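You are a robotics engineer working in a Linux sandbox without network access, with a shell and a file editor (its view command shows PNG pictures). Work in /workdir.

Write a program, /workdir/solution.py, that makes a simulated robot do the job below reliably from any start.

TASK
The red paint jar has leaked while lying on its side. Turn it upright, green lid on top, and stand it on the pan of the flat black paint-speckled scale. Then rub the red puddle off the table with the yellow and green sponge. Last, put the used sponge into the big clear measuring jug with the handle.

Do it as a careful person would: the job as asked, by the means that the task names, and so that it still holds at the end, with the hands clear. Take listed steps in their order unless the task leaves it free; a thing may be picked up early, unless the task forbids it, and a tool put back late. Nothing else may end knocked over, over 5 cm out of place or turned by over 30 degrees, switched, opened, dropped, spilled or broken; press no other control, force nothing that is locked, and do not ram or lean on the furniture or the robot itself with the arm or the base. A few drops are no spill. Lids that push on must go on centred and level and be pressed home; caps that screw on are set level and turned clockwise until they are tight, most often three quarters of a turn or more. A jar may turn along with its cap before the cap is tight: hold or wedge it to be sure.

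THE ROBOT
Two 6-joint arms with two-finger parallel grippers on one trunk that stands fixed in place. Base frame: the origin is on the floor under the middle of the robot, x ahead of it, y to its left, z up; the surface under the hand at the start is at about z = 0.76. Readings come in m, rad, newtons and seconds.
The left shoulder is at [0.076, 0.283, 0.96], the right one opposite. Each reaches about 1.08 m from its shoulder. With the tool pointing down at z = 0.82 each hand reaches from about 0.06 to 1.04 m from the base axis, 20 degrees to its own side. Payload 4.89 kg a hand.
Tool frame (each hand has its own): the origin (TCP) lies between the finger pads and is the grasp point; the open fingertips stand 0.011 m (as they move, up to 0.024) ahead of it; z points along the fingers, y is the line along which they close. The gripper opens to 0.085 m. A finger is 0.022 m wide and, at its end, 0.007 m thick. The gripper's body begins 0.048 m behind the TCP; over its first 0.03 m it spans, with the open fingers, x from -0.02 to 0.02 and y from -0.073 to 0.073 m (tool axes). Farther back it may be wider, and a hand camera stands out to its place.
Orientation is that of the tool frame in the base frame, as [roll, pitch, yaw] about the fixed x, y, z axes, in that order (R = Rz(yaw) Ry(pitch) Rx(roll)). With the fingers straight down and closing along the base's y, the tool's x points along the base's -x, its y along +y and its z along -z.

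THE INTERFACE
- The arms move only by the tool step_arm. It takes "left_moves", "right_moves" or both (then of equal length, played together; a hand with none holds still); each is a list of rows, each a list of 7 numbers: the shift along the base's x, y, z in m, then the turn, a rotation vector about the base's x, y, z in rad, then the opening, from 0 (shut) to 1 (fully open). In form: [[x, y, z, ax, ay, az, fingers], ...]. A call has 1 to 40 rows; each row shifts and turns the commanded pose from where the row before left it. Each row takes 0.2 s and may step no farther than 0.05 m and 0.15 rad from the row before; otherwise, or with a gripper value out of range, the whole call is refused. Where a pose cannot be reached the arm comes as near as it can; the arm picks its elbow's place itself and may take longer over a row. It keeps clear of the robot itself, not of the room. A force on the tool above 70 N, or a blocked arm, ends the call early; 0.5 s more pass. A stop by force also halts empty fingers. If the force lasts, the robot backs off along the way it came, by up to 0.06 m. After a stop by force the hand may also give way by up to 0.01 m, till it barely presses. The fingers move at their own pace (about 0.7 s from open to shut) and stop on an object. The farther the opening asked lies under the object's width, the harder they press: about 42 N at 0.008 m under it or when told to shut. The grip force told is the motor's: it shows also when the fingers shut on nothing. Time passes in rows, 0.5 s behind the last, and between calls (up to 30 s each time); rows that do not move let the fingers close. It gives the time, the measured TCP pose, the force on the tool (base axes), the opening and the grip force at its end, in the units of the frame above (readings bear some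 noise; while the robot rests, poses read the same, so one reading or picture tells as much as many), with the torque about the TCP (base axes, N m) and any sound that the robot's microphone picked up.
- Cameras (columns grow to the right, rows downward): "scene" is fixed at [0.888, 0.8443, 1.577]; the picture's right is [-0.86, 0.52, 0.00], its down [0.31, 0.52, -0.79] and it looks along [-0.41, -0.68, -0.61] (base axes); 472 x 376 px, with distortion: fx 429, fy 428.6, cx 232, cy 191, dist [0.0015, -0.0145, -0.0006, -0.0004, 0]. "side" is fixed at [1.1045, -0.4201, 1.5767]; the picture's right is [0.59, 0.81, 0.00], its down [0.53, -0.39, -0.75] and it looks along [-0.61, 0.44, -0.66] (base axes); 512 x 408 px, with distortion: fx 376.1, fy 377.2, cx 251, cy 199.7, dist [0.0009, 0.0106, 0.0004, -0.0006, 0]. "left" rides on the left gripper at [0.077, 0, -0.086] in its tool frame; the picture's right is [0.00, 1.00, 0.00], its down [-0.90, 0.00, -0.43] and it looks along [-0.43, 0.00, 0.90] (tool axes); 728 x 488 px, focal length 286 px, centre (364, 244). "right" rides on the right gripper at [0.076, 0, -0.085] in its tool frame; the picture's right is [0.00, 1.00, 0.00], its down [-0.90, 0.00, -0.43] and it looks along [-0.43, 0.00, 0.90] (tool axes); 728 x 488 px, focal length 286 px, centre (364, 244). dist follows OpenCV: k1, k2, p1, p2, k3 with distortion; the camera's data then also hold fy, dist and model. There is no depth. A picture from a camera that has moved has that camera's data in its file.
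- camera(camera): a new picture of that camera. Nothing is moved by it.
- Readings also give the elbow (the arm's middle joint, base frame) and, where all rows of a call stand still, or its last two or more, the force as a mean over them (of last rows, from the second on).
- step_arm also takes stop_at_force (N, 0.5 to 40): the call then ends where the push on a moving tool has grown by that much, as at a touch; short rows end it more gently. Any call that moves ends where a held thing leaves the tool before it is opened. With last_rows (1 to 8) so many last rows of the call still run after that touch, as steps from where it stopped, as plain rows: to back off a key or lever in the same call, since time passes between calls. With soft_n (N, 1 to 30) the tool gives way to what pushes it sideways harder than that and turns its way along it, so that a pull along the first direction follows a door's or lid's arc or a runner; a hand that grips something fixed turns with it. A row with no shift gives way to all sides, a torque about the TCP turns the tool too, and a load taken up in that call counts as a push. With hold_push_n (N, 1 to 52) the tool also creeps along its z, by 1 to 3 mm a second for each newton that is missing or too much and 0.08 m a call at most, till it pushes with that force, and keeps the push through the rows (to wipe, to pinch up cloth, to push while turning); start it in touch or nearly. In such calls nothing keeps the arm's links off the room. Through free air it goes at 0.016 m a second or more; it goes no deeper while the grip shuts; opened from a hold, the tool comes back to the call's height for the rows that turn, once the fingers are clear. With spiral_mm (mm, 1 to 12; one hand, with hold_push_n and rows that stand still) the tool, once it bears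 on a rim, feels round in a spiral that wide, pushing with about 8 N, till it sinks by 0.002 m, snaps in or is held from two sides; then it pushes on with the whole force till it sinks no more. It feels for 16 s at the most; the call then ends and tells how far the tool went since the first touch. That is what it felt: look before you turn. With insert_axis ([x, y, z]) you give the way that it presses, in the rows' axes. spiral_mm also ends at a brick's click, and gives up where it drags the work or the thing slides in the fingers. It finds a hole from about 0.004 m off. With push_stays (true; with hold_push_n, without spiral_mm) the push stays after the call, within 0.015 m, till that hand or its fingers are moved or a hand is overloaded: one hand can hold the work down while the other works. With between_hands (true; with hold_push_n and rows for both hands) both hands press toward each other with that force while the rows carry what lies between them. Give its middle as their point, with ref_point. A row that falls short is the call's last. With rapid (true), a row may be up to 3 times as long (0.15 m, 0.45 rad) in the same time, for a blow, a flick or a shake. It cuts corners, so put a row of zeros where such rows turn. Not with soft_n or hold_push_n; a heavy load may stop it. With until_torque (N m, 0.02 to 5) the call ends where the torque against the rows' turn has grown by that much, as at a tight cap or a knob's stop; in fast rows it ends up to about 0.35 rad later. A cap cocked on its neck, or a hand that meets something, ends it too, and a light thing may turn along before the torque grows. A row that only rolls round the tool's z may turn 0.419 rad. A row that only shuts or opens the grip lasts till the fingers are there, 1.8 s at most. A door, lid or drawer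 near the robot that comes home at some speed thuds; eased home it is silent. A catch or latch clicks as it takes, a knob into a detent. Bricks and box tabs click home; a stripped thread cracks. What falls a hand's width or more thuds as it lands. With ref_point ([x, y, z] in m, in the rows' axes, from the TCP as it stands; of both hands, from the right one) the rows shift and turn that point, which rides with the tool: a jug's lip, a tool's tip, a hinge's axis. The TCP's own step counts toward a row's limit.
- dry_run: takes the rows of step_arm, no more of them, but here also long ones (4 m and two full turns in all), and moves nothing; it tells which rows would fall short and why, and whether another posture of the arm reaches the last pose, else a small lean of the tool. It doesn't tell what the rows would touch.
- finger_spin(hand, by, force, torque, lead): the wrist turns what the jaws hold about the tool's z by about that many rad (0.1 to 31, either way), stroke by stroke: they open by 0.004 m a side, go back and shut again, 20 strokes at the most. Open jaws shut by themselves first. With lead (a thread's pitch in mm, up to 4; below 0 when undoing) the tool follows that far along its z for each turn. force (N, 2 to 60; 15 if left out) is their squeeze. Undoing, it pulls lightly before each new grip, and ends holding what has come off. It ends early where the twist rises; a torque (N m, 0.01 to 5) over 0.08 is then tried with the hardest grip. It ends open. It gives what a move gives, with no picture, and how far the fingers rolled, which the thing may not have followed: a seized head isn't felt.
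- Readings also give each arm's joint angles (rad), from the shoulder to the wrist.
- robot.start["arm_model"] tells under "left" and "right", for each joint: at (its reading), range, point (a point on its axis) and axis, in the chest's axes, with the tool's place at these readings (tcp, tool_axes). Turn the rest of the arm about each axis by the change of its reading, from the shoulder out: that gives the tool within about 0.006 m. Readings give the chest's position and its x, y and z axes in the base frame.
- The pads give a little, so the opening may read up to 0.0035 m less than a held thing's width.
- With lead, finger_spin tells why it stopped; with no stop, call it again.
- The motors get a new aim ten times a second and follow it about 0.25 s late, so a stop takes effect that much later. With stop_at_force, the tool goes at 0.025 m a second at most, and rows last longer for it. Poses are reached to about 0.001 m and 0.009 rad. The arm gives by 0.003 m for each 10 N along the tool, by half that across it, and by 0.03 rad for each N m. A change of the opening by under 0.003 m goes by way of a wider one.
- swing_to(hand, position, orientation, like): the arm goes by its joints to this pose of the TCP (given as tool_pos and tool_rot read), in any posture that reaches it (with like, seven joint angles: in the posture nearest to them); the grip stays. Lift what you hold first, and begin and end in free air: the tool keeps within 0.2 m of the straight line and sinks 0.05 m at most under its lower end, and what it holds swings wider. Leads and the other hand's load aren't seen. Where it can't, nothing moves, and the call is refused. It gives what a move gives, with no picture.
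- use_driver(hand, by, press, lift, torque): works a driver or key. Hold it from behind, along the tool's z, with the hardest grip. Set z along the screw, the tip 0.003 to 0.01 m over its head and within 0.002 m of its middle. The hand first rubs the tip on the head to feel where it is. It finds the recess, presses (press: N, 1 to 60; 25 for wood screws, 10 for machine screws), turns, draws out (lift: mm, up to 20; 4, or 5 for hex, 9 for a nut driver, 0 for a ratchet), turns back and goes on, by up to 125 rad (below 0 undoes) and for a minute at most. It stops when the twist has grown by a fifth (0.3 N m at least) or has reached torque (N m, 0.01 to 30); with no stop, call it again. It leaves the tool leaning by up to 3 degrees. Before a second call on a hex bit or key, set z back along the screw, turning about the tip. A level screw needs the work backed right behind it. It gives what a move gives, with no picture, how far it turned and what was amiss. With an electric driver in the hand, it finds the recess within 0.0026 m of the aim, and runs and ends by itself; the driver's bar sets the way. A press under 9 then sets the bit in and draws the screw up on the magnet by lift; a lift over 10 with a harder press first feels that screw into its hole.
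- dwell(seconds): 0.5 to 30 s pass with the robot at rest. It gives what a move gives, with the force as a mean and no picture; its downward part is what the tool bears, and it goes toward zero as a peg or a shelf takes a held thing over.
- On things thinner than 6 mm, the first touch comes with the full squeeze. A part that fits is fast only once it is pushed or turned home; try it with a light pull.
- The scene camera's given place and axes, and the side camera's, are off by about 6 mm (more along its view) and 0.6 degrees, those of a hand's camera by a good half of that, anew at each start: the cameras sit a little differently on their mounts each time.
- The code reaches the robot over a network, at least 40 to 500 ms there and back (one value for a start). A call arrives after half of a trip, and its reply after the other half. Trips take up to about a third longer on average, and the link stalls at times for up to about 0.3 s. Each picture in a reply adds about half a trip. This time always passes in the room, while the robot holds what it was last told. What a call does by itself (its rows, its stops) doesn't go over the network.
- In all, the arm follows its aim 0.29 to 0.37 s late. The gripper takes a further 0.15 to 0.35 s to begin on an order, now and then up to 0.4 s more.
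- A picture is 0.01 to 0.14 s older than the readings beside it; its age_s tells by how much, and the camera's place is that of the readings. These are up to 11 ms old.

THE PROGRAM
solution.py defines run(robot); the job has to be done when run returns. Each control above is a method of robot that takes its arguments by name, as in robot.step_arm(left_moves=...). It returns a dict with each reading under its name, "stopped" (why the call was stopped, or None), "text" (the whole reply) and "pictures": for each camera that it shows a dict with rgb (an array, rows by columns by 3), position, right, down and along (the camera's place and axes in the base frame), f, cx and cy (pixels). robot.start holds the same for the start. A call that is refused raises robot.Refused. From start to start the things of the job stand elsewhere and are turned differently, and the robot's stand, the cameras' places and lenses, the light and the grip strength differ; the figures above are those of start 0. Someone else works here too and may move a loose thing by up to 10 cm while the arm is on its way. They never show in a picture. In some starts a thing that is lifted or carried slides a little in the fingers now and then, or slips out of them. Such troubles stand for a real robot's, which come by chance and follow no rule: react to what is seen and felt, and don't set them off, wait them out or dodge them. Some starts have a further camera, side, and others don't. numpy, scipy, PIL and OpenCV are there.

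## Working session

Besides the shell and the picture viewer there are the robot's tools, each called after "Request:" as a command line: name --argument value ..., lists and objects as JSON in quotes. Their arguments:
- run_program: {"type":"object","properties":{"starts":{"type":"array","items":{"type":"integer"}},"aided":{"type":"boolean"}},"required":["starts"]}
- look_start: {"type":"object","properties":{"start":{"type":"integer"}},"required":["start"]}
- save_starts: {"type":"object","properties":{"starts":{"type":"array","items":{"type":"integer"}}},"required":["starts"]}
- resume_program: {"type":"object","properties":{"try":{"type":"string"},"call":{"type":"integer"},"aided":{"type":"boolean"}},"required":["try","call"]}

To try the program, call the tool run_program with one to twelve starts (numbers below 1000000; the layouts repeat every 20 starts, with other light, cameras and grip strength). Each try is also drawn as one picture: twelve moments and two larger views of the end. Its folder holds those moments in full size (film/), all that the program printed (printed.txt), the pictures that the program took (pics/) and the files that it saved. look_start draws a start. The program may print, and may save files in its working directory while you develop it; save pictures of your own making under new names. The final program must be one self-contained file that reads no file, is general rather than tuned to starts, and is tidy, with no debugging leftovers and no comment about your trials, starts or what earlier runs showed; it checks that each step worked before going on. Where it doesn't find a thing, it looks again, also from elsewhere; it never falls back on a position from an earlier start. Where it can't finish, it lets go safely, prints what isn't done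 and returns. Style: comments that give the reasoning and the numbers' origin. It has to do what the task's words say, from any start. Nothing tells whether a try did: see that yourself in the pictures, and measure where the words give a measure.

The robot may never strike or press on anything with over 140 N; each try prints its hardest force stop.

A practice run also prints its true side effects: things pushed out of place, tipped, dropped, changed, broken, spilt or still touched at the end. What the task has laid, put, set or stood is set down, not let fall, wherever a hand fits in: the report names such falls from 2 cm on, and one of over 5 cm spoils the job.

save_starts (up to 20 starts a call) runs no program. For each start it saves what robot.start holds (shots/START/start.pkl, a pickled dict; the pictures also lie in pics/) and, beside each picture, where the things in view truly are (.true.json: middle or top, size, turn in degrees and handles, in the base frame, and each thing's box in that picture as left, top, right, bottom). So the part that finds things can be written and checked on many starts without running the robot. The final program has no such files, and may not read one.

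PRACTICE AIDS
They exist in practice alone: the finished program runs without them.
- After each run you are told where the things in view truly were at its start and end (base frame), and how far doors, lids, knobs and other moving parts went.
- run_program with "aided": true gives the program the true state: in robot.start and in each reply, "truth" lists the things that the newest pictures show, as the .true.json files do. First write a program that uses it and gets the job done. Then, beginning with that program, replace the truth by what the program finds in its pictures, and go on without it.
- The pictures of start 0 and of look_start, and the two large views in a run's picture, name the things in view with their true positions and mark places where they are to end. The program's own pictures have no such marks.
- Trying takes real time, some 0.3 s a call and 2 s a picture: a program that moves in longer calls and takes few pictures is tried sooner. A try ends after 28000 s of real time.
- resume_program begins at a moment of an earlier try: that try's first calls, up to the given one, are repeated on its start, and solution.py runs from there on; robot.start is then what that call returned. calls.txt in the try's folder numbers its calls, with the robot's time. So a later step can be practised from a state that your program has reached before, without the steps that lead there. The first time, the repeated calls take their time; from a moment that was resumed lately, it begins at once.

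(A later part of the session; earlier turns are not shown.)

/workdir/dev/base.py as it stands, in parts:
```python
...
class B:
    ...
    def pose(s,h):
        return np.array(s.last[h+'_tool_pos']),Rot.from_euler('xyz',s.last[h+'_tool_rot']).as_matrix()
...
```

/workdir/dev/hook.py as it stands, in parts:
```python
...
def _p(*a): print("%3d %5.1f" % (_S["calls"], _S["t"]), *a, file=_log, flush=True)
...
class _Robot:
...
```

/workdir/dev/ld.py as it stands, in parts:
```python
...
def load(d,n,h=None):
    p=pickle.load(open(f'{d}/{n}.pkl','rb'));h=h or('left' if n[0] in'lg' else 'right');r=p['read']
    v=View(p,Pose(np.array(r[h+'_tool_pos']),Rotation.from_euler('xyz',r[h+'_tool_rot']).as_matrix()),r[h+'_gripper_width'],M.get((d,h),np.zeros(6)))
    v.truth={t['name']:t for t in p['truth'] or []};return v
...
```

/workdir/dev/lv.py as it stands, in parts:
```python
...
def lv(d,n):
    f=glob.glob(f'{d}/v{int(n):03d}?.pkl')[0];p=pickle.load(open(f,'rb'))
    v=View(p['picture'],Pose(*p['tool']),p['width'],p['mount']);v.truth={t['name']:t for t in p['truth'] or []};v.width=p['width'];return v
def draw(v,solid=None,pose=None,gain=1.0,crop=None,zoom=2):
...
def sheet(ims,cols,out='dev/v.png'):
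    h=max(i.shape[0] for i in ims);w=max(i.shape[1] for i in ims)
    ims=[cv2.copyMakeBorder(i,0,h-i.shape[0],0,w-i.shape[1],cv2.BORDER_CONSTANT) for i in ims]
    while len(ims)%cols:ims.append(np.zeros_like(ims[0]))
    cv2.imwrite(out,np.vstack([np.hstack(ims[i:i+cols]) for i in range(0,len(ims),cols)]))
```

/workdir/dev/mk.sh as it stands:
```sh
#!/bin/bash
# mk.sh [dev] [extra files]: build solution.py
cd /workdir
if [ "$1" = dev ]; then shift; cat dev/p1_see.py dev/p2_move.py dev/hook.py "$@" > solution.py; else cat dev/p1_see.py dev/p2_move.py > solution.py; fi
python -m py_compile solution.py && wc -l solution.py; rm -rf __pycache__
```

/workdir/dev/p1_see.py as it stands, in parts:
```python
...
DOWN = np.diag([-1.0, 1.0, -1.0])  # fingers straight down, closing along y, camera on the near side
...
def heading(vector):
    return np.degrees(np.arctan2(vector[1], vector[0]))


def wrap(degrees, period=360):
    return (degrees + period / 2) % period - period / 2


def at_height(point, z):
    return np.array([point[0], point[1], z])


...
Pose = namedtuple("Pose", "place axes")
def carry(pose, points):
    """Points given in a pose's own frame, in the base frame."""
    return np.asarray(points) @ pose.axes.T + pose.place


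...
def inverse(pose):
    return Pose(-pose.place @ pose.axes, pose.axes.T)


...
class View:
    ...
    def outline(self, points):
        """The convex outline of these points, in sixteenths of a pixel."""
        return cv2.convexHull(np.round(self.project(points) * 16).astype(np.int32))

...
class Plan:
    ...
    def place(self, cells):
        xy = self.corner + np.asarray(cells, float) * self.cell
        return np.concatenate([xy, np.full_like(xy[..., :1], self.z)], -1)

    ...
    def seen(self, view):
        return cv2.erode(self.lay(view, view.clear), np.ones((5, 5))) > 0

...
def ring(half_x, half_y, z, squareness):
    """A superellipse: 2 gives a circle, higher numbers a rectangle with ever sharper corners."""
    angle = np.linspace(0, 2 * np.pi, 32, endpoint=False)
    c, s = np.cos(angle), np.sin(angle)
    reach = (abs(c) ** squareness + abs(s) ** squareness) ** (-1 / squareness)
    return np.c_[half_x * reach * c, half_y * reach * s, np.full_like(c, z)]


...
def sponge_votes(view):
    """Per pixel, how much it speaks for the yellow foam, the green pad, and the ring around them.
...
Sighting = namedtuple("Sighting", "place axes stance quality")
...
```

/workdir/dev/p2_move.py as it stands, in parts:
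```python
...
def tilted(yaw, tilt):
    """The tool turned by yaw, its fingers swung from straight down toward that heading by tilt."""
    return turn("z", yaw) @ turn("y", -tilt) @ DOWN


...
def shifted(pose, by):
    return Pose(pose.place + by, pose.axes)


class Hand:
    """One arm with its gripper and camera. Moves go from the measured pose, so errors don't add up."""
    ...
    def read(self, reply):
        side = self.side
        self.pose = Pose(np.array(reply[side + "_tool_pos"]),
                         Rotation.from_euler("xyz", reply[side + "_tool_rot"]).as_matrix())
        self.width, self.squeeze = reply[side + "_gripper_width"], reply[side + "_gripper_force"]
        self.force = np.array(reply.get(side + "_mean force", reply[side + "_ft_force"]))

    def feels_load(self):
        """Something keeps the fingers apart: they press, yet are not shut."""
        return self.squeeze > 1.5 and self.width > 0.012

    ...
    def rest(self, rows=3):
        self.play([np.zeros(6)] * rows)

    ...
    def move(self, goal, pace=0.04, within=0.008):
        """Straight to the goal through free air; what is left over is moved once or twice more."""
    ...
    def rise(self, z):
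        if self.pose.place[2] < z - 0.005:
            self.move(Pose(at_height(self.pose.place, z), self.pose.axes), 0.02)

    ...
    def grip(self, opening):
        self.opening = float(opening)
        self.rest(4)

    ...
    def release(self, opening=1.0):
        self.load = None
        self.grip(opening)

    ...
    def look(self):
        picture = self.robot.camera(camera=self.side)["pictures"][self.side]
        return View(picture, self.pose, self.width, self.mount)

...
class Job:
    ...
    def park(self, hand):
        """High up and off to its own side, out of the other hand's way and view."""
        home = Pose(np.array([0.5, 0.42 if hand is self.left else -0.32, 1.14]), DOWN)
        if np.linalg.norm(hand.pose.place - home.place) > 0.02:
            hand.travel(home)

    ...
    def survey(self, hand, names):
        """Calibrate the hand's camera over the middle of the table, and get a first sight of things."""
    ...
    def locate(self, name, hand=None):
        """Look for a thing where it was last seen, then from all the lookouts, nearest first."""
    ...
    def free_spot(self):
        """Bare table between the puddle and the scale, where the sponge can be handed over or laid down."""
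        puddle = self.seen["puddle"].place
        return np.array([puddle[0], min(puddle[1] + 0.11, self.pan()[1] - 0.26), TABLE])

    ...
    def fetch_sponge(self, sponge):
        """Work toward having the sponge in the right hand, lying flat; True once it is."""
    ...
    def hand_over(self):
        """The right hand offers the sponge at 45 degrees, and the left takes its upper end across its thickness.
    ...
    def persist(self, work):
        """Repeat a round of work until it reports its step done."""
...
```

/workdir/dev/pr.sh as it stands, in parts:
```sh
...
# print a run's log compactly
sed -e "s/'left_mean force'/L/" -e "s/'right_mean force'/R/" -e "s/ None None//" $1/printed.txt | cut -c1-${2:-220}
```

Request:
resume_program --try "015_start49" --call 140 --aided true

```text
start 49: the program ran to its end; ended at 265 s after 9 calls; force stops 0; side effects: none; picture: runs/017_start49/film.png
truly, at the start (base frame, m): red paint jar middle [0.863, -0.089, 0.796], turned 90.0 degrees; paint scale pan top [0.618, 0.1, 0.778], turned -90.0 degrees; sponge middle [0.52, -0.07, 0.776]; measuring jug middle [0.696, 0.447, 0.832], turned -3.0 degrees; paint scale tare button middle [0.514, 0.045, 0.779], slid to -0.0 (shut 0.0, open 0.002)
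truly, at the end (base frame, m): red paint jar middle [0.62, 0.099, 0.841], turned 20.0 degrees; paint scale pan top [0.618, 0.1, 0.778], turned -90.0 degrees; sponge middle [0.687, 0.448, 0.811]; measuring jug middle [0.696, 0.447, 0.832], turned -3.0 degrees; narrow flat brush middle [0.746, 0.548, 0.865], turned -40.0 degrees; detail brush middle [0.794, 0.565, 0.865], turned 80.0 degrees; wide flat brush middle [0.755, 0.597, 0.865], turned -160.0 degrees; brush pot middle [0.765, 0.57, 0.807], turned 90.0 degrees; magenta paint tube middle [0.852, 0.315, 0.777], turned -92.0 degrees; brush water pot middle [0.9, 0.565, 0.807], turned 90.0 degrees; paint scale tare button middle [0.514, 0.045, 0.779], slid to -0.0 (shut 0.0, open 0.002); paint jar lid middle [0.809, -0.011, 0.796], turned 90.0 degrees; ochre paint tube middle [0.866, 0.233, 0.773], turned -92.0 degrees; magenta tube lid middle [0.95, 0.311, 0.79], turned to 0.0 degrees (shut 0.0, open 150.0); paint jar lid middle [0.62, 0.099, 0.896], turned 20.0 degrees; masking tape strip middle [0.989, 0.474, 0.761], turned 90.0 degrees
truly, parts that move: paint scale tare button slides from 0 (shut) to 2 (open) mm: -0 at the start, -0 to -0 on the way, -0 at the end; lemon tube lid turns from 0 (shut) to 150 (open) degrees: -0 at the start, -0 to -0 on the way, -0 at the end; ochre tube lid turns from 0 (shut) to 150 (open) degrees: -0 at the start, -0 to -0 on the way, -0 at the end; magenta tube lid turns from 0 (shut) to 150 (open) degrees: 0 at the start, 0 to 0 on the way, 0 at the end; clamp lamp key slides from 0 (shut) to 2 (open) mm: -0 at the start, -0 to -0 on the way, -0 at the end
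hard 0.871 0.0112 26.3 [ 0.001 -0.001  0.829]
open 0.871 0.0372 0.1 [ 0.005 -0.001  0.811]
up 0.896 0.0471 0.1 [ 0.006 -0.     0.811]
up2 0.922 0.0471 0.1 [ 0.005 -0.002  0.811]
```

```bash
cd /workdir; df -h . | tail -1; du -sh runs; python - <<'E'
import pickle
p=pickle.load(open('runs/017_start49/v004l.pkl','rb'))
print([t for t in p['truth'] if t['name']=='sponge'])
E
cat > dev/x_cling.py <<'E'

def _T(h):
    v = h.look(); t = [t for t in _S["reply"]["truth"] if t["name"] == "sponge"]
    return t[0] if t else None
def run(robot):
    r = _Robot(robot); job = Job(r); h = job.left; out = []
    try:
        job.survey(job.right, ["scale", "sponge", "jar", "puddle"])
        job.persist(job.wipe_puddle)
        job.hand_over(); job.park(job.right)
        spot = job.free_spot() + 0.03 * Y
        for k in range(24):
            h.move(Pose(spot + 0.13 * Z, DOWN), 0.02)
            c = np.array(_T(h)["centre"])
            h.move(shifted(h.pose, (0.76 + 0.045 + 0.018 - c[2]) * Z), 0.01); low = h.pose; w = h.width
            h.release(0.43); h.move(shifted(low, 0.025 * Z), 0.005); h.grip(0.55)
            t = _T(h); tag = "%d%s" % (w * 1000, ""); _p("CYCLE", k, w, t["centre"])
            if t["centre"][2] > 0.811:
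                tag += "CLING%03d" % _S["n"]
                h.move(shifted(low, 0.05 * Z), 0.005); _T(h)
                for a in range(3):
                    h.move(shifted(low, 0.025 * Z), 0.005)
                    h.grip(0.24)
                    if h.feels_load(): tag += "L"
                    else: h.grip(0); tag += "S"
                    h.grip(0.55); h.move(shifted(low, 0.05 * Z), 0.005); t = _T(h)
                    if t["centre"][2] < 0.811: tag += "ok"; break
                else:
                    out.append(tag); break
            out.append(tag)
            c = np.array(t["centre"])
            if c[2] < 0.80:
                out.append("fell"); h.grip(1); h.rise(0.95)
                job.seen["sponge"] = Sighting(c, np.eye(3), "flat", 0)
                for _ in range(3):
                    if job.fetch_sponge(job.locate("sponge", job.right)): break
                job.hand_over(); job.park(job.right); continue
            k4 = np.array(t["corners"])[:, :2]; e = sorted([k4[1] - k4[0], k4[2] - k4[1]], key=np.linalg.norm)
            ax = tilted(wrap(heading(e[1]), 180), 0)
            h.move(Pose(at_height(c, 0.89), ax), 0.02); h.move(Pose(at_height(c, 0.76 + 0.089), ax), 0.01)
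            h.grip((0.29, 0.24)[k % 2]); h.move(shifted(h.pose, 0.02 * Z), 0.01)
    except Exception as e:
        out.append(repr(e)); _p(_tb.format_exc())
    print(" ".join(out))
E
bash dev/mk.sh dev dev/x_cling.py
```

```text
/dev/vda        252G  4.7G   77G   6% /
3.0G	runs
[{'name': 'sponge', 'centre': [0.687, 0.448, 0.811], 'corners': [[0.654, 0.461, 0.779], [0.656, 0.43, 0.844], [0.72, 0.434, 0.845], [0.717, 0.466, 0.777]], 'top_z': 0.859}]
1358 solution.py
```

Request:
run_program --starts '[0,1,3,5,7,9,10,12,15,17,19,49]' --aided true

```text
start 0: the program ran to its end; ended at 424 s after 247 calls; force stops 0; side effects: sponge is still touched; picture: runs/018_start0/film.png
truly, at the start (base frame, m): red paint jar middle [0.813, -0.088, 0.796], turned 90.0 degrees; paint scale pan top [0.568, 0.1, 0.778], turned -90.0 degrees; sponge middle [0.522, -0.084, 0.776]; measuring jug middle [0.524, 0.498, 0.832], turned -166.0 degrees; narrow flat brush middle [0.696, 0.548, 0.865], turned -40.0 degrees; wide flat brush middle [0.705, 0.598, 0.865], turned -160.0 degrees; detail brush middle [0.744, 0.565, 0.865], turned 80.0 degrees
truly, at the end (base frame, m): red paint jar middle [0.813, -0.088, 0.796], turned 90.0 degrees; paint scale pan top [0.568, 0.1, 0.778], turned -90.0 degrees; sponge middle [0.552, -0.138, 0.853]; measuring jug middle [0.524, 0.498, 0.832], turned -166.0 degrees; paint jar lid middle [0.757, -0.089, 0.796], turned 90.0 degrees; paint scale tare button middle [0.464, 0.045, 0.779], slid to -0.0 (shut 0.0, open 0.002); paint jar lid middle [0.759, -0.011, 0.796], turned 90.0 degrees; paint scale middle [0.55, 0.1, 0.769], turned -90.0 degrees; paint jar lid middle [0.76, 0.065, 0.796], turned 90.0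 degrees; blue paint jar middle [0.814, -0.011, 0.796], turned 90.0 degrees; yellow paint jar middle [0.815, 0.065, 0.796], turned 90.0 degrees; lamp adapter middle [0.724, -0.492, 0.782], turned 90.0 degrees; lemon paint tube middle [0.8, 0.162, 0.773], turned -91.0 degrees
truly, parts that move: paint scale tare button slides from 0 (shut) to 2 (open) mm: -0 at the start, -0 to -0 on the way, -0 at the end; lemon tube lid turns from 0 (shut) to 150 (open) degrees: -0 at the start, -0 to -0 on the way, -0 at the end; clamp lamp key slides from 0 (shut) to 2 (open) mm: -0 at the start, -0 to -0 on the way, -0 at the end
22 26 22 26 22 26 21 26CLING028Sok fell 21 25 22 25CLING043LLL

start 1: the program ran to its end; ended at 598 s after 346 calls; force stops 0; side effects: sponge is still touched; picture: runs/018_start1/film.png
truly, at the start (base frame, m): red paint jar middle [0.863, -0.089, 0.796], turned 90.0 degrees; paint scale pan top [0.618, 0.1, 0.778], turned -90.0 degrees; sponge middle [0.523, -0.152, 0.776]; measuring jug middle [0.615, 0.383, 0.832], turned -14.0 degrees; paint scale middle [0.6, 0.1, 0.769], turned -90.0 degrees; paint scale tare button middle [0.514, 0.045, 0.779], slid to -0.0 (shut 0.0, open 0.002); paint jar lid middle [0.807, -0.089, 0.796], turned 90.0 degrees
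truly, at the end (base frame, m): red paint jar middle [0.863, -0.089, 0.796], turned 90.0 degrees; paint scale pan top [0.618, 0.1, 0.778], turned -90.0 degrees; sponge middle [0.605, -0.139, 0.854]; measuring jug middle [0.615, 0.383, 0.832], turned -14.0 degrees; paint jar lid middle [0.807, -0.089, 0.796], turned 90.0 degrees; paint scale tare button middle [0.514, 0.045, 0.779], slid to -0.0 (shut 0.0, open 0.002); paint jar lid middle [0.809, -0.011, 0.796], turned 90.0 degrees; paint scale middle [0.6, 0.1, 0.769], turned -90.0 degrees; paint jar lid middle [0.81, 0.065, 0.796], turned 90.0 degrees; blue paint jar middle [0.864, -0.011, 0.796], turned 90.0 degrees; yellow paint jar middle [0.865, 0.065, 0.796], turned 90.0 degrees; lemon paint tube middle [0.851, 0.161, 0.773], turned -91.0 degrees; lamp adapter middle [0.774, -0.492, 0.782], turned 90.0 degrees
truly, parts that move: paint scale tare button slides from 0 (shut) to 2 (open) mm: -0 at the start, -0 to -0 on the way, -0 at the end; lemon tube lid turns from 0 (shut) to 150 (open) degrees: -0 at the start, -0 to -0 on the way, -0 at the end; clamp lamp key slides from 0 (shut) to 2 (open) mm: -0 at the start, -0 to -0 on the way, -0 at the end
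23 27 22 27 22 26 22 26CLING028LSok 22 26 22 27 22CLING041Lok 26 22 26 22 26 23 26 23 26 23CLING063LLL

start 3: the program ran to its end; ended at 702 s after 366 calls; force stops 0; side effects: sponge is still touched; picture: runs/018_start3/film.png
truly, at the start (base frame, m): red paint jar middle [0.913, -0.089, 0.796], turned 90.0 degrees; paint scale pan top [0.668, 0.1, 0.778], turned -90.0 degrees; sponge middle [0.543, -0.079, 0.776]; measuring jug middle [0.55, 0.405, 0.832], turned -174.0 degrees
truly, at the end (base frame, m): red paint jar middle [0.913, -0.089, 0.796], turned 90.0 degrees; paint scale pan top [0.668, 0.1, 0.778], turned -90.0 degrees; sponge middle [0.65, -0.133, 0.827]; measuring jug middle [0.55, 0.405, 0.832], turned -174.0 degrees; paint scale tare button middle [0.564, 0.045, 0.779], slid to -0.0 (shut 0.0, open 0.002); paint jar lid middle [0.857, -0.089, 0.796], turned 90.0 degrees; paint jar lid middle [0.859, -0.011, 0.796], turned 90.0 degrees; paint scale middle [0.65, 0.1, 0.769], turned -90.0 degrees; paint jar lid middle [0.86, 0.065, 0.796], turned 90.0 degrees; blue paint jar middle [0.914, -0.011, 0.796], turned 90.0 degrees; yellow paint jar middle [0.915, 0.065, 0.796], turned 90.0 degrees; lemon paint tube middle [0.901, 0.161, 0.773], turned -91.0 degrees; lamp adapter middle [0.824, -0.492, 0.782], turned 90.0 degrees; lemon tube lid middle [0.978, 0.159, 0.783], turned to -0.0 degrees (shut 0.0, open 150.0)
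truly, parts that move: paint scale tare button slides from 0 (shut) to 2 (open) mm: -0 at the start, -0 to -0 on the way, -0 at the end; lemon tube lid turns from 0 (shut) to 150 (open) degrees: -0 at the start, -0 to -0 on the way, -0 at the end; clamp lamp key slides from 0 (shut) to 2 (open) mm: -0 at the start, -0 to -0 on the way, -0 at the end
21 26 21 25 21 25 21 25 21 25 21 23 21 26 21 25 21 25 22 26 21 24 21CLING058Sok fell 21

start 5: the program ran to its end; ended at 514 s after 270 calls; force stops 0; side effects: sponge is still touched; picture: runs/018_start5/film.png
truly, at the start (base frame, m): red paint jar middle [0.863, -0.089, 0.796], turned 90.0 degrees; paint scale pan top [0.618, 0.1, 0.778], turned -90.0 degrees; sponge middle [0.48, -0.235, 0.776]; measuring jug middle [0.655, 0.361, 0.832], turned -90.0 degrees; paint scale middle [0.6, 0.1, 0.769], turned -90.0 degrees; paint scale tare button middle [0.514, 0.045, 0.779], slid to -0.0 (shut 0.0, open 0.002)
truly, at the end (base frame, m): red paint jar middle [0.863, -0.089, 0.796], turned 90.0 degrees; paint scale pan top [0.618, 0.1, 0.778], turned -90.0 degrees; sponge middle [0.604, -0.144, 0.851]; measuring jug middle [0.655, 0.361, 0.832], turned -90.0 degrees; paint jar lid middle [0.807, -0.089, 0.796], turned 90.0 degrees; paint scale tare button middle [0.514, 0.045, 0.779], slid to -0.0 (shut 0.0, open 0.002); paint jar lid middle [0.809, -0.011, 0.796], turned 90.0 degrees; paint scale middle [0.6, 0.1, 0.769], turned -90.0 degrees; paint jar lid middle [0.81, 0.065, 0.796], turned 90.0 degrees; blue paint jar middle [0.864, -0.011, 0.796], turned 90.0 degrees; yellow paint jar middle [0.865, 0.065, 0.796], turned 90.0 degrees; lamp adapter middle [0.774, -0.492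, 0.782], turned 90.0 degrees; lemon paint tube middle [0.851, 0.161, 0.773], turned -91.0 degrees
truly, parts that move: paint scale tare button slides from 0 (shut) to 2 (open) mm: -0 at the start, -0 to -0 on the way, -0 at the end; lemon tube lid turns from 0 (shut) to 150 (open) degrees: -0 at the start, -0 to -0 on the way, -0 at the end; clamp lamp key slides from 0 (shut) to 2 (open) mm: -0 at the start, -0 to -0 on the way, -0 at the end
21 26 21 26 21 26 21 26 21 26 22 26 22 26 21 26 22 25CLING048LLL

start 7: the program ran to its end; ended at 258 s after 138 calls; force stops 0; side effects: sponge is still touched; picture: runs/018_start7/film.png
truly, at the start (base frame, m): red paint jar middle [0.813, -0.139, 0.796], turned 90.0 degrees; paint scale pan top [0.568, 0.05, 0.778], turned -90.0 degrees; sponge middle [0.445, -0.151, 0.776]; measuring jug middle [0.577, 0.33, 0.832], turned 115.0 degrees; paint scale tare button middle [0.464, -0.005, 0.779], slid to -0.0 (shut 0.0, open 0.002); paint jar lid middle [0.757, -0.139, 0.796], turned 90.0 degrees; paint jar lid middle [0.759, -0.061, 0.796], turned 90.0 degrees
truly, at the end (base frame, m): red paint jar middle [0.813, -0.139, 0.796], turned 90.0 degrees; paint scale pan top [0.568, 0.05, 0.778], turned -90.0 degrees; sponge middle [0.556, -0.184, 0.853]; measuring jug middle [0.577, 0.33, 0.832], turned 115.0 degrees; paint jar lid middle [0.757, -0.139, 0.796], turned 90.0 degrees; paint scale tare button middle [0.464, -0.005, 0.779], slid to -0.0 (shut 0.0, open 0.002); paint jar lid middle [0.759, -0.061, 0.796], turned 90.0 degrees; paint scale middle [0.55, 0.05, 0.769], turned -90.0 degrees; paint jar lid middle [0.76, 0.015, 0.796], turned 90.0 degrees; blue paint jar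 middle [0.814, -0.061, 0.796], turned 90.0 degrees; yellow paint jar middle [0.815, 0.015, 0.796], turned 90.0 degrees; lemon paint tube middle [0.801, 0.111, 0.773], turned -91.0 degrees; lamp adapter middle [0.724, -0.542, 0.782], turned 90.0 degrees
truly, parts that move: paint scale tare button slides from 0 (shut) to 2 (open) mm: -0 at the start, -0 to -0 on the way, -0 at the end; lemon tube lid turns from 0 (shut) to 150 (open) degrees: -0 at the start, -0 to -0 on the way, -0 at the end; clamp lamp key slides from 0 (shut) to 2 (open) mm: -0 at the start, -0 to -0 on the way, -0 at the end
21 26 21 26 21 25CLING024LLL

start 9: the program ran to its end; ended at 470 s after 226 calls; force stops 0; side effects: sponge is still touched; picture: runs/018_start9/film.png
truly, at the start (base frame, m): red paint jar middle [0.863, -0.089, 0.796], turned 90.0 degrees; paint scale pan top [0.618, 0.1, 0.778], turned -90.0 degrees; sponge middle [0.52, -0.07, 0.776]; measuring jug middle [0.696, 0.447, 0.832], turned -3.0 degrees; paint scale tare button middle [0.514, 0.045, 0.779], slid to -0.0 (shut 0.0, open 0.002); paint scale middle [0.6, 0.1, 0.769], turned -90.0 degrees; paint jar lid middle [0.807, -0.089, 0.796], turned 90.0 degrees
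truly, at the end (base frame, m): red paint jar middle [0.863, -0.089, 0.796], turned 90.0 degrees; paint scale pan top [0.618, 0.1, 0.778], turned -90.0 degrees; sponge middle [0.604, -0.141, 0.853]; measuring jug middle [0.696, 0.447, 0.832], turned -3.0 degrees; paint jar lid middle [0.807, -0.089, 0.796], turned 90.0 degrees; paint scale tare button middle [0.514, 0.045, 0.779], slid to -0.0 (shut 0.0, open 0.002); paint jar lid middle [0.809, -0.011, 0.796], turned 90.0 degrees; paint scale middle [0.6, 0.1, 0.769], turned -90.0 degrees; paint jar lid middle [0.81, 0.065, 0.796], turned 90.0 degrees; blue paint jar middle [0.864, -0.011, 0.796], turned 90.0 degrees; yellow paint jar middle [0.865, 0.065, 0.796], turned 90.0 degrees; lamp adapter middle [0.774, -0.492, 0.782], turned 90.0 degrees; lemon paint tube middle [0.851, 0.161, 0.773], turned -91.0 degrees
truly, parts that move: paint scale tare button slides from 0 (shut) to 2 (open) mm: -0 at the start, -0 to -0 on the way, -0 at the end; lemon tube lid turns from 0 (shut) to 150 (open) degrees: -0 at the start, -0 to -0 on the way, -0 at the end; clamp lamp key slides from 0 (shut) to 2 (open) mm: -0 at the start, -0 to -0 on the way, -0 at the end
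22 26 22 25 22 25 22 25 21 25 21 26 22 25CLING040LLL

start 10: the program ran to its end; ended at 706 s after 364 calls; force stops 0; side effects: sponge is still touched; picture: runs/018_start10/film.png
truly, at the start (base frame, m): red paint jar middle [0.863, -0.089, 0.796], turned 90.0 degrees; paint scale pan top [0.618, 0.1, 0.778], turned -90.0 degrees; sponge middle [0.641, -0.137, 0.776]; measuring jug middle [0.596, 0.375, 0.832], turned 137.0 degrees; paint scale middle [0.6, 0.1, 0.769], turned -90.0 degrees; paint scale tare button middle [0.514, 0.045, 0.779], slid to -0.0 (shut 0.0, open 0.002)
truly, at the end (base frame, m): red paint jar middle [0.863, -0.089, 0.796], turned 90.0 degrees; paint scale pan top [0.618, 0.1, 0.778], turned -90.0 degrees; sponge middle [0.604, -0.134, 0.826]; measuring jug middle [0.596, 0.375, 0.832], turned 137.0 degrees; paint jar lid middle [0.807, -0.089, 0.796], turned 90.0 degrees; paint scale tare button middle [0.514, 0.045, 0.779], slid to -0.0 (shut 0.0, open 0.002); paint jar lid middle [0.809, -0.011, 0.796], turned 90.0 degrees; paint scale middle [0.6, 0.1, 0.769], turned -90.0 degrees; paint jar lid middle [0.81, 0.065, 0.796], turned 90.0 degrees; blue paint jar middle [0.864, -0.011, 0.796], turned 90.0 degrees; yellow paint jar middle [0.865, 0.065, 0.796], turned 90.0 degrees; lemon paint tube middle [0.851, 0.161, 0.773], turned -91.0 degrees; lamp adapter middle [0.774, -0.492, 0.782], turned 90.0 degrees; lemon tube lid middle [0.928, 0.159, 0.783], turned to -0.0 degrees (shut 0.0, open 150.0)
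truly, parts that move: paint scale tare button slides from 0 (shut) to 2 (open) mm: -0 at the start, -0 to -0 on the way, -0 at the end; lemon tube lid turns from 0 (shut) to 150 (open) degrees: -0 at the start, -0 to -0 on the way, -0 at the end; clamp lamp key slides from 0 (shut) to 2 (open) mm: -0 at the start, -0 to -0 on the way, -0 at the end
23 26 23 27 23 26 22 27 23 27 23CLING034Sok fell 22 23 27 23 26 23 26 23 26 22 27 23 27

start 12: the program ran to its end; ended at 386 s after 181 calls; force stops 0; side effects: sponge is still touched; picture: runs/018_start12/film.png
truly, at the start (base frame, m): red paint jar middle [0.863, -0.089, 0.796], turned 90.0 degrees; paint scale pan top [0.618, 0.1, 0.778], turned -90.0 degrees; sponge middle [0.615, -0.139, 0.776]; measuring jug middle [0.62, 0.342, 0.832], turned -24.0 degrees
truly, at the end (base frame, m): red paint jar middle [0.863, -0.089, 0.796], turned 90.0 degrees; paint scale pan top [0.618, 0.1, 0.778], turned -90.0 degrees; sponge middle [0.606, -0.134, 0.852]; measuring jug middle [0.62, 0.342, 0.832], turned -24.0 degrees; paint jar lid middle [0.807, -0.089, 0.796], turned 90.0 degrees; paint scale tare button middle [0.514, 0.045, 0.779], slid to -0.0 (shut 0.0, open 0.002); paint jar lid middle [0.809, -0.011, 0.796], turned 90.0 degrees; paint scale middle [0.6, 0.1, 0.769], turned -90.0 degrees; paint jar lid middle [0.81, 0.065, 0.796], turned 90.0 degrees; blue paint jar middle [0.864, -0.011, 0.796], turned 90.0 degrees; yellow paint jar middle [0.865, 0.065, 0.796], turned 90.0 degrees; lemon paint tube middle [0.851, 0.161, 0.773], turned -91.0 degrees; lamp adapter middle [0.774, -0.492, 0.782], turned 90.0 degrees
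truly, parts that move: paint scale tare button slides from 0 (shut) to 2 (open) mm: -0 at the start, -0 to -0 on the way, -0 at the end; lemon tube lid turns from 0 (shut) to 150 (open) degrees: -0 at the start, -0 to -0 on the way, -0 at the end; clamp lamp key slides from 0 (shut) to 2 (open) mm: -0 at the start, -0 to -0 on the way, -0 at the end
21 24 21 22CLING020Sok fell 21 22CLING031LLL

start 15: the program ran to its end; ended at 305 s after 149 calls; force stops 0; side effects: sponge is still touched; picture: runs/018_start15/film.png
truly, at the start (base frame, m): red paint jar middle [0.863, -0.089, 0.796], turned 90.0 degrees; paint scale pan top [0.618, 0.1, 0.778], turned -90.0 degrees; sponge middle [0.519, -0.142, 0.776]; measuring jug middle [0.542, 0.516, 0.832], turned 169.0 degrees; narrow flat brush middle [0.746, 0.548, 0.865], turned -40.0 degrees; paint scale middle [0.6, 0.1, 0.769], turned -90.0 degrees; wide flat brush middle [0.755, 0.597, 0.865], turned -160.0 degrees; detail brush middle [0.794, 0.565, 0.865], turned 80.0 degrees; paint scale tare button middle [0.514, 0.045, 0.779], slid to -0.0 (shut 0.0, open 0.002)
truly, at the end (base frame, m): red paint jar middle [0.863, -0.089, 0.796], turned 90.0 degrees; paint scale pan top [0.618, 0.1, 0.778], turned -90.0 degrees; sponge middle [0.602, -0.135, 0.854]; measuring jug middle [0.542, 0.516, 0.832], turned 169.0 degrees; paint jar lid middle [0.807, -0.089, 0.796], turned 90.0 degrees; paint scale tare button middle [0.514, 0.045, 0.779], slid to -0.0 (shut 0.0, open 0.002); paint jar lid middle [0.809, -0.011, 0.796], turned 90.0 degrees; paint scale middle [0.6, 0.1, 0.769], turned -90.0 degrees; paint jar lid middle [0.81, 0.065, 0.796], turned 90.0 degrees; blue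 paint jar middle [0.864, -0.011, 0.796], turned 90.0 degrees; yellow paint jar middle [0.865, 0.065, 0.796], turned 90.0 degrees; lemon paint tube middle [0.851, 0.161, 0.773], turned -91.0 degrees; lamp adapter middle [0.774, -0.492, 0.782], turned 90.0 degrees
truly, parts that move: paint scale tare button slides from 0 (shut) to 2 (open) mm: -0 at the start, -0 to -0 on the way, -0 at the end; lemon tube lid turns from 0 (shut) to 150 (open) degrees: -0 at the start, -0 to -0 on the way, -0 at the end; clamp lamp key slides from 0 (shut) to 2 (open) mm: -0 at the start, -0 to -0 on the way, -0 at the end
21 25 19 25 22 25 20CLING026LLL

start 17: the program ran to its end; ended at 741 s after 364 calls; force stops 0; side effects: none; picture: runs/018_start17/film.png
truly, at the start (base frame, m): red paint jar middle [0.813, -0.089, 0.796], turned 90.0 degrees; paint scale pan top [0.568, 0.1, 0.778], turned -90.0 degrees; sponge middle [0.432, -0.327, 0.776]; measuring jug middle [0.462, 0.487, 0.832], turned 162.0 degrees; paint scale middle [0.55, 0.1, 0.769], turned -90.0 degrees; paint scale tare button middle [0.464, 0.045, 0.779], slid to -0.0 (shut 0.0, open 0.002); paint jar lid middle [0.757, -0.089, 0.796], turned 90.0 degrees
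truly, at the end (base frame, m): red paint jar middle [0.813, -0.089, 0.796], turned 90.0 degrees; paint scale pan top [0.568, 0.1, 0.778], turned -90.0 degrees; sponge middle [0.58, -0.098, 0.776]; measuring jug middle [0.462, 0.487, 0.832], turned 162.0 degrees; paint jar lid middle [0.757, -0.089, 0.796], turned 90.0 degrees; paint scale tare button middle [0.464, 0.045, 0.779], slid to -0.0 (shut 0.0, open 0.002); paint jar lid middle [0.759, -0.011, 0.796], turned 90.0 degrees; paint scale middle [0.55, 0.1, 0.769], turned -90.0 degrees; paint jar lid middle [0.76, 0.065, 0.796], turned 90.0 degrees; blue paint jar middle [0.814, -0.011, 0.796], turned 90.0 degrees; yellow paint jar middle [0.815, 0.065, 0.796], turned 90.0 degrees; narrow flat brush middle [0.696, 0.548, 0.865], turned -40.0 degrees; lemon paint tube middle [0.801, 0.161, 0.773], turned -91.0 degrees; wide flat brush middle [0.705, 0.597, 0.865], turned -160.0 degrees; detail brush middle [0.744, 0.565, 0.865], turned 80.0 degrees; lemon tube lid middle [0.878, 0.159, 0.783], turned to -0.0 degrees (shut 0.0, open 150.0)
truly, parts that move: paint scale tare button slides from 0 (shut) to 2 (open) mm: -0 at the start, -0 to -0 on the way, -0 at the end; lemon tube lid turns from 0 (shut) to 150 (open) degrees: -0 at the start, -0 to -0 on the way, -0 at the end; clamp lamp key slides from 0 (shut) to 2 (open) mm: -0 at the start, -0 to -0 on the way, -0 at the end
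21 25 21 25 21 26 21 25 21CLING030LLSok fell 21 21 26 21CLING047Sok fell 22CLING056LLLok 21 25CLING064Sok fell Setback('the sponge is no longer where it was')

start 19: the program ran to its end; ended at 721 s after 435 calls; force stops 0; side effects: sponge is still touched; picture: runs/018_start19/film.png
truly, at the start (base frame, m): red paint jar middle [0.863, -0.089, 0.796], turned 90.0 degrees; paint scale pan top [0.618, 0.1, 0.778], turned -90.0 degrees; sponge middle [0.47, -0.22, 0.776]; measuring jug middle [0.571, 0.32, 0.832], turned -45.0 degrees; paint scale middle [0.6, 0.1, 0.769], turned -90.0 degrees; paint scale tare button middle [0.514, 0.045, 0.779], slid to -0.0 (shut 0.0, open 0.002)
truly, at the end (base frame, m): red paint jar middle [0.863, -0.089, 0.796], turned 90.0 degrees; paint scale pan top [0.618, 0.1, 0.778], turned -90.0 degrees; sponge middle [0.606, -0.154, 0.844]; measuring jug middle [0.571, 0.32, 0.832], turned -45.0 degrees; paint jar lid middle [0.807, -0.089, 0.796], turned 90.0 degrees; paint scale tare button middle [0.514, 0.045, 0.779], slid to -0.0 (shut 0.0, open 0.002); paint jar lid middle [0.809, -0.011, 0.796], turned 90.0 degrees; paint scale middle [0.6, 0.1, 0.769], turned -90.0 degrees; paint jar lid middle [0.81, 0.065, 0.796], turned 90.0 degrees; blue paint jar middle [0.864, -0.011, 0.796], turned 90.0 degrees; yellow paint jar middle [0.865, 0.065, 0.796], turned 90.0 degrees; lemon paint tube middle [0.851, 0.161, 0.773], turned -91.0 degrees; lamp adapter middle [0.774, -0.492, 0.782], turned 90.0 degrees; lemon tube lid middle [0.928, 0.159, 0.783], turned to -0.0 degrees (shut 0.0, open 150.0)
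truly, parts that move: paint scale tare button slides from 0 (shut) to 2 (open) mm: -0 at the start, -0 to -0 on the way, -0 at the end; lemon tube lid turns from 0 (shut) to 150 (open) degrees: -0 at the start, -0 to -0 on the way, -0 at the end; clamp lamp key slides from 0 (shut) to 2 (open) mm: -0 at the start, -0 to -0 on the way, -0 at the end
23 27 22CLING018LLLok 26CLING024LLok 23 26 23 26 22 26 22 26 22 26 22 26 23 26 23 27 22 26 22CLING065Sok fell 23CLING074Sok fell

start 49: the program ran to its end; ended at 352 s after 205 calls; force stops 0; side effects: sponge is still touched; picture: runs/018_start49/film.png
truly, at the start (base frame, m): red paint jar middle [0.863, -0.089, 0.796], turned 90.0 degrees; paint scale pan top [0.618, 0.1, 0.778], turned -90.0 degrees; sponge middle [0.52, -0.07, 0.776]; measuring jug middle [0.696, 0.447, 0.832], turned -3.0 degrees; paint scale tare button middle [0.514, 0.045, 0.779], slid to -0.0 (shut 0.0, open 0.002)
truly, at the end (base frame, m): red paint jar middle [0.863, -0.089, 0.796], turned 90.0 degrees; paint scale pan top [0.618, 0.1, 0.778], turned -90.0 degrees; sponge middle [0.606, -0.141, 0.855]; measuring jug middle [0.696, 0.447, 0.832], turned -3.0 degrees; paint jar lid middle [0.807, -0.089, 0.796], turned 90.0 degrees; paint scale tare button middle [0.514, 0.045, 0.779], slid to -0.0 (shut 0.0, open 0.002); paint jar lid middle [0.809, -0.011, 0.796], turned 90.0 degrees; paint scale middle [0.6, 0.1, 0.769], turned -90.0 degrees; paint jar lid middle [0.81, 0.065, 0.796], turned 90.0 degrees; blue paint jar middle [0.864, -0.011, 0.796], turned 90.0 degrees; yellow paint jar middle [0.865, 0.065, 0.796], turned 90.0 degrees; lamp adapter middle [0.774, -0.492, 0.782], turned 90.0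 degrees; lemon paint tube middle [0.851, 0.161, 0.773], turned -91.0 degrees
truly, parts that move: paint scale tare button slides from 0 (shut) to 2 (open) mm: -0 at the start, -0 to -0 on the way, -0 at the end; lemon tube lid turns from 0 (shut) to 150 (open) degrees: -0 at the start, -0 to -0 on the way, -0 at the end; clamp lamp key slides from 0 (shut) to 2 (open) mm: -0 at the start, -0 to -0 on the way, -0 at the end
22 25 22 26 22 26 22 25 22 26 21 26CLING036LLL
```

```bash
cd /workdir; python - <<'E'
import sys,re; sys.path.insert(0,'dev')
from lv import *
ims=[]
for d in sorted(glob.glob('runs/018_start*'),key=lambda s:int(s.split('start')[1])):
    txt=open(d+'/printed.txt').read()
    for m in re.finditer(r'(\d\d)CLING(\d\d\d)([LS]*(?:ok)?)',txt):
        n=int(m.group(2)); v=lv(d,n); c=np.array(v.truth['sponge']['centre']); loc=carry(inverse(v.tool),c)
        v0=lv(d,n-1); l0=carry(inverse(v0.tool),np.array(v0.truth['sponge']['centre']))
        print(d[9:],m.group(0),'held',l0,'cling',loc)
        im=draw(v,gain=1.4,zoom=1)[130:440,234:494].copy(); cv2.putText(im,d[14:]+' '+m.group(0).replace('CLING',' '),(2,14),0,.5,(255,0,255),1); ims.append(im)
sheet(ims,7)
E
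```

```text
start0 26CLING028Sok held [ 0.001 -0.     0.043] cling [-0.    -0.012  0.066]
start0 25CLING043LLL held [-0.    -0.     0.044] cling [ 0.    -0.005  0.064]
start1 26CLING028LSok held [ 0.001 -0.     0.042] cling [-0.    -0.004  0.063]
start1 22CLING041Lok held [0.001 0.    0.043] cling [ 0.001 -0.006  0.064]
start1 23CLING063LLL held [ 0.    -0.     0.044] cling [-0.001 -0.005  0.064]
start3 21CLING058Sok held [0.    0.    0.043] cling [ 0.003 -0.011  0.066]
start5 25CLING048LLL held [-0.001 -0.     0.042] cling [-0.002 -0.006  0.064]
start7 25CLING024LLL held [0.    0.001 0.043] cling [ 0.    -0.005  0.063]
start9 25CLING040LLL held [-0.    -0.     0.043] cling [-0.    -0.006  0.064]
start10 23CLING034Sok held [-0.     0.001  0.043] cling [-0.002 -0.013  0.066]
start12 22CLING020Sok held [ 0.    -0.     0.042] cling [-0.002 -0.013  0.066]
start12 22CLING031LLL held [-0.001 -0.     0.043] cling [-0.    -0.004  0.064]
start15 20CLING026LLL held [0.001 0.001 0.043] cling [ 0.001 -0.005  0.064]
start17 21CLING030LLSok held [0.001 0.001 0.043] cling [ 0.001 -0.006  0.065]
start17 21CLING047Sok held [-0.     0.     0.043] cling [-0.006 -0.009  0.065]
start17 22CLING056LLLok held [0.    0.    0.043] cling [ 0.    -0.005  0.064]
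start17 25CLING064Sok held [0.001 0.001 0.042] cling [-0.002 -0.011  0.066]
start19 22CLING018LLLok held [0.    0.    0.042] cling [-0.    -0.005  0.064]
start19 26CLING024LLok held [-0.001 -0.     0.042] cling [-0.    -0.005  0.063]
start19 22CLING065Sok held [ 0.001 -0.     0.041] cling [ 0.004 -0.009  0.066]
start19 23CLING074Sok held [0.001 0.001 0.045] cling [-0.005 -0.007  0.065]
start49 26CLING036LLL held [ 0.    -0.     0.044] cling [ 0.    -0.005  0.064]
```

View /workdir/dev/v.png

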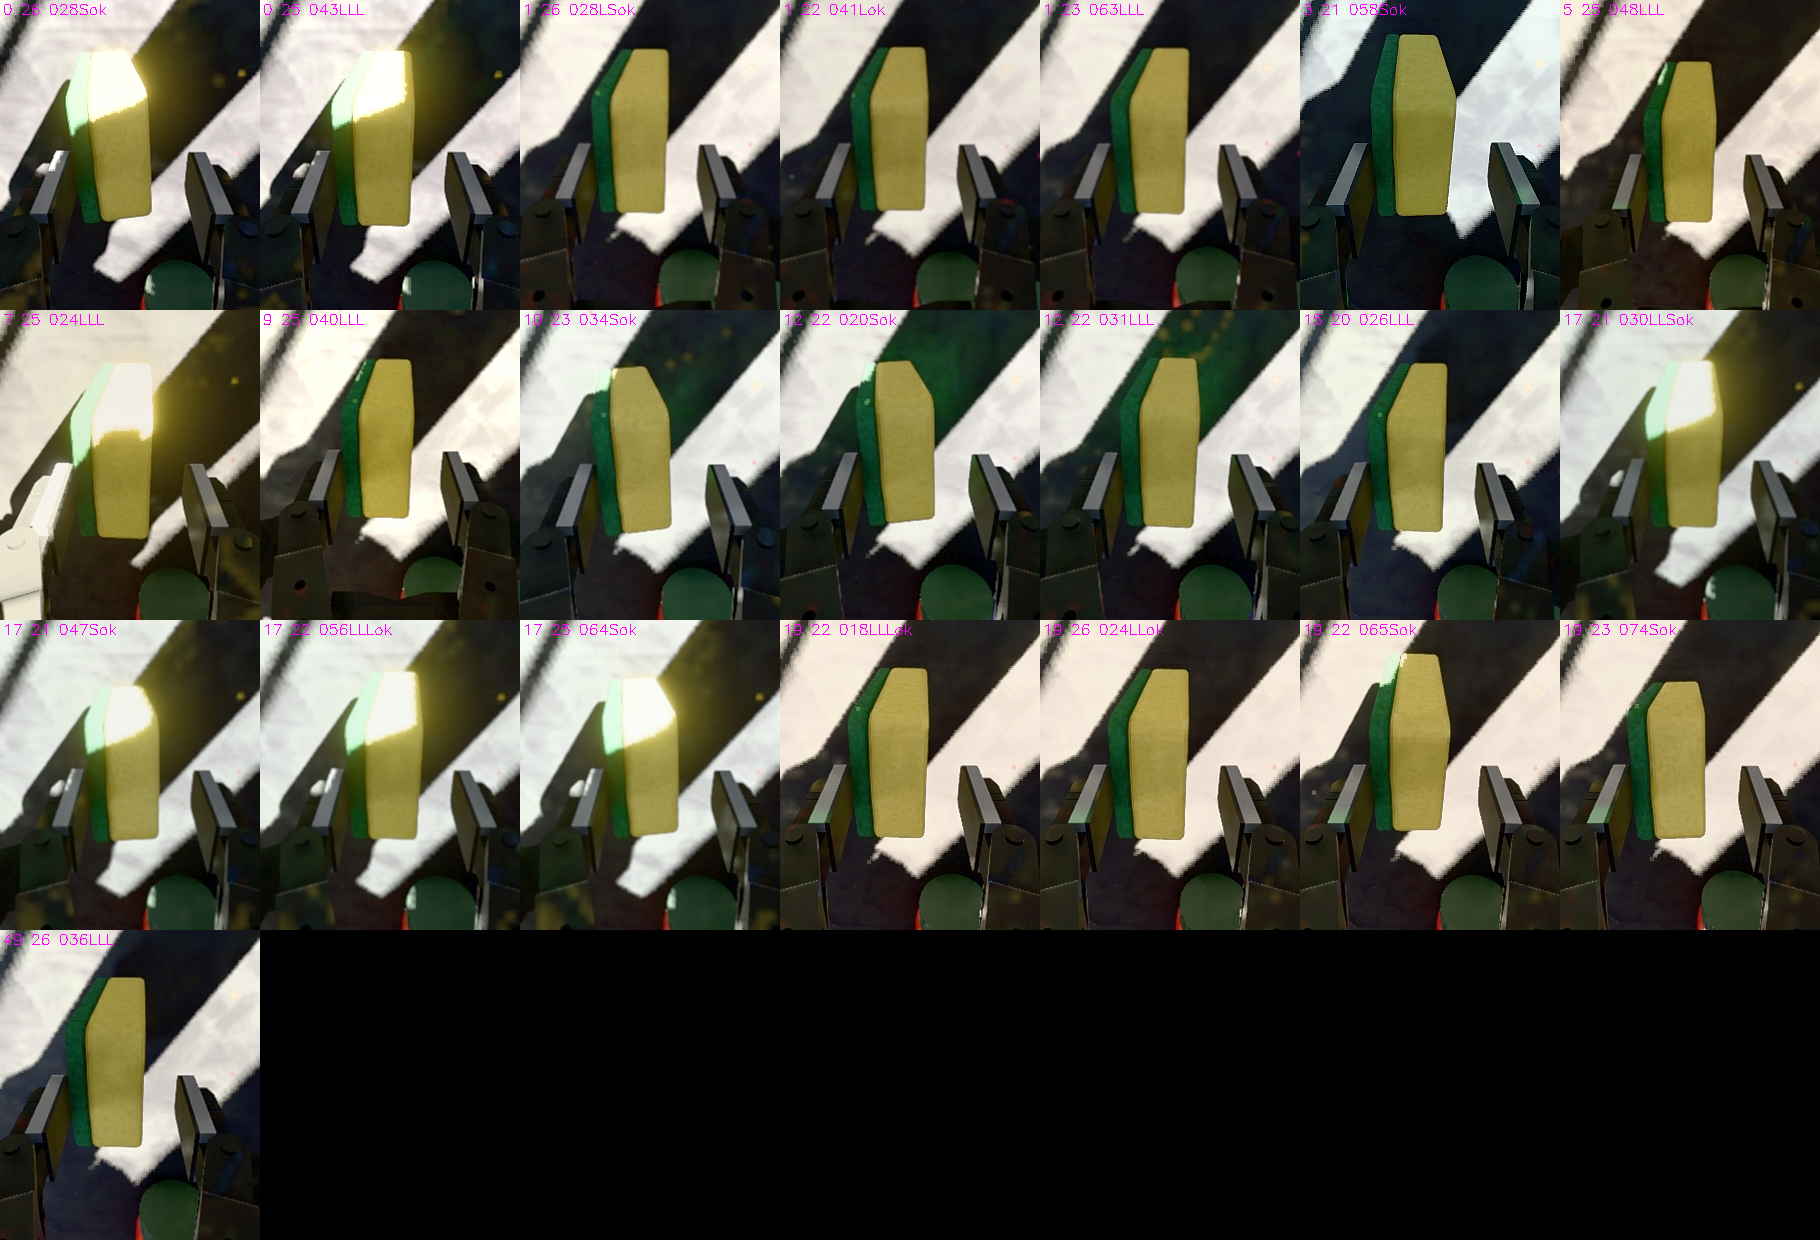

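```bash
cd /workdir; cat > dev/x_jug2.py <<'E'

def _T(h, tag):
    v = h.look(); t = [t for t in _S["reply"]["truth"] if t["name"] == "sponge"]
    c = np.array(t[0]["centre"]) if t else None
    print(tag, round(h.pose.place[2], 3), round(h.width, 4), h.squeeze, h.force, (c - at_height(h.pose.place, 0)) if t else None)
    return c
def run(robot):
    r = _Robot(robot); h = Hand(r, "left"); h.opening = 0.24; low = h.pose
    h.move(shifted(low, 0.012 * Z), 0.005); _T(h, "held")
    h.grip(0.6); _T(h, "open")
    h.grip(0.7); _T(h, "open")
    h.grip(0.6)
    h.move(shifted(low, 0.06 * Z), 0.01); c = _T(h, "up2")
    h.move(shifted(low, 0.16 * Z), 0.02); h.grip(1); h.rest(10)
E
bash dev/mk.sh dev dev/x_jug2.py
```

```text
1328 solution.py
```

Request:
resume_program --try "015_start49" --call 140 --aided true

```text
start 49: the program ran to its end; ended at 270 s after 12 calls; force stops 0; side effects: none; picture: runs/019_start49/film.png
truly, at the start (base frame, m): red paint jar middle [0.863, -0.089, 0.796], turned 90.0 degrees; paint scale pan top [0.618, 0.1, 0.778], turned -90.0 degrees; sponge middle [0.52, -0.07, 0.776]; measuring jug middle [0.696, 0.447, 0.832], turned -3.0 degrees; paint scale tare button middle [0.514, 0.045, 0.779], slid to -0.0 (shut 0.0, open 0.002)
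truly, at the end (base frame, m): red paint jar middle [0.62, 0.099, 0.841], turned 20.0 degrees; paint scale pan top [0.618, 0.1, 0.778], turned -90.0 degrees; sponge middle [0.687, 0.448, 0.811]; measuring jug middle [0.696, 0.447, 0.832], turned -3.0 degrees; narrow flat brush middle [0.746, 0.548, 0.865], turned -40.0 degrees; wide flat brush middle [0.755, 0.597, 0.865], turned -160.0 degrees; detail brush middle [0.794, 0.565, 0.865], turned 80.0 degrees; brush pot middle [0.765, 0.57, 0.807], turned 90.0 degrees; paint scale tare button middle [0.514, 0.045, 0.779], slid to -0.0 (shut 0.0, open 0.002); paint jar lid middle [0.809, -0.011, 0.796], turned 90.0 degrees; paint jar lid middle [0.62, 0.099, 0.896], turned 20.0 degrees; brush water pot middle [0.9, 0.565, 0.807], turned 90.0 degrees; magenta paint tube middle [0.852, 0.315, 0.777], turned -92.0 degrees; paint scale middle [0.6, 0.1, 0.769], turned -90.0 degrees; blue paint jar middle [0.864, -0.011, 0.796], turned 90.0 degrees; paint jar lid middle [0.81, 0.065, 0.796], turned 90.0 degrees
truly, parts that move: paint scale tare button slides from 0 (shut) to 2 (open) mm: -0 at the start, -0 to -0 on the way, -0 at the end; magenta tube lid turns from 0 (shut) to 150 (open) degrees: 0 at the start, 0 to 0 on the way, 0 at the end
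held 0.883 0.0218 7.6 [-0.04 -0.02 -0.18] [0.001 0.    0.841]
open 0.883 0.0511 0.0 [-0.01  0.01 -0.16] [0.006 0.    0.811]
open 0.883 0.06 0.1 [-0.02 -0.04 -0.02] [0.006 0.    0.811]
up2 0.932 0.0511 0.1 [-0.02  0.07  0.2 ] [ 0.005 -0.002  0.811]
```

```bash
cd /workdir; python - <<'E'
import sys,re; sys.path.insert(0,'dev')
from lv import *
def mask(v):
    w=np.zeros_like(v.clear); cv2.fillConvexPoly(w,v.outline(carry(v.tool,np.vstack([ring(0.045,0.045,z,2) for z in (0.02,0.11)]))),1,shift=4)
    return sponge_votes(v)[0]&(w*v.clear>0)
def iou(a,b):
    a,b=mask(a),mask(b); return round((a&b).sum()/max((a|b).sum(),1),2),int(a.sum()),int(b.sum())
R=[]
for d in sorted(glob.glob('runs/018_start*')):
    for m in re.finditer(r'CLING(\d\d\d)',open(d+'/printed.txt').read()):
        n=int(m.group(1)); a,b=lv(d,n),lv(d,n+1); R.append((*iou(a,b),b.truth['sponge']['centre'][2]))
print('cling',R)
print('cling jug',iou(lv('runs/016_start49',1),lv('runs/016_start49',2)))
print('dropped',iou(lv('runs/016_start49',5),lv('runs/016_start49',6)),iou(lv('runs/017_start49',3),lv('runs/017_start49',4)),iou(lv('runs/019_start49',2),lv('runs/019_start49',4)))
E
```

```text
cling [(np.float64(0.65), 8546, 9741, 0.853), (np.float64(0.78), 8909, 9922, 0.852), (np.float64(0.98), 10160, 10279, 0.85), (np.float64(0.93), 9702, 10138, 0.851), (np.float64(0.96), 9952, 9991, 0.852), (np.float64(0.83), 11193, 10464, 0.85), (np.float64(0.8), 12868, 10935, 0.849), (np.float64(0.89), 12426, 11482, 0.852), (np.float64(0.97), 10363, 10489, 0.852), (np.float64(0.8), 7712, 8723, 0.853), (np.float64(0.72), 7374, 8572, 0.848), (np.float64(0.75), 7905, 8926, 0.852), (np.float64(0.69), 7492, 8745, 0.851), (np.float64(0.98), 10954, 10947, 0.851), (np.float64(0.97), 10973, 11106, 0.851), (np.float64(0.91), 11176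, 10454, 0.847), (np.float64(0.87), 10126, 10318, 0.853), (np.float64(0.93), 11563, 11179, 0.851), (np.float64(0.97), 10448, 10527, 0.854), (np.float64(0.94), 9083, 9247, 0.852), (np.float64(0.77), 8459, 9026, 0.852), (np.float64(0.96), 9279, 9226, 0.852)]
cling jug (np.float64(0.96), 12449, 12899)
dropped (np.float64(0.75), 11177, 8854) (np.float64(0.63), 8835, 6797) (np.float64(0.46), 10221, 5970)
```

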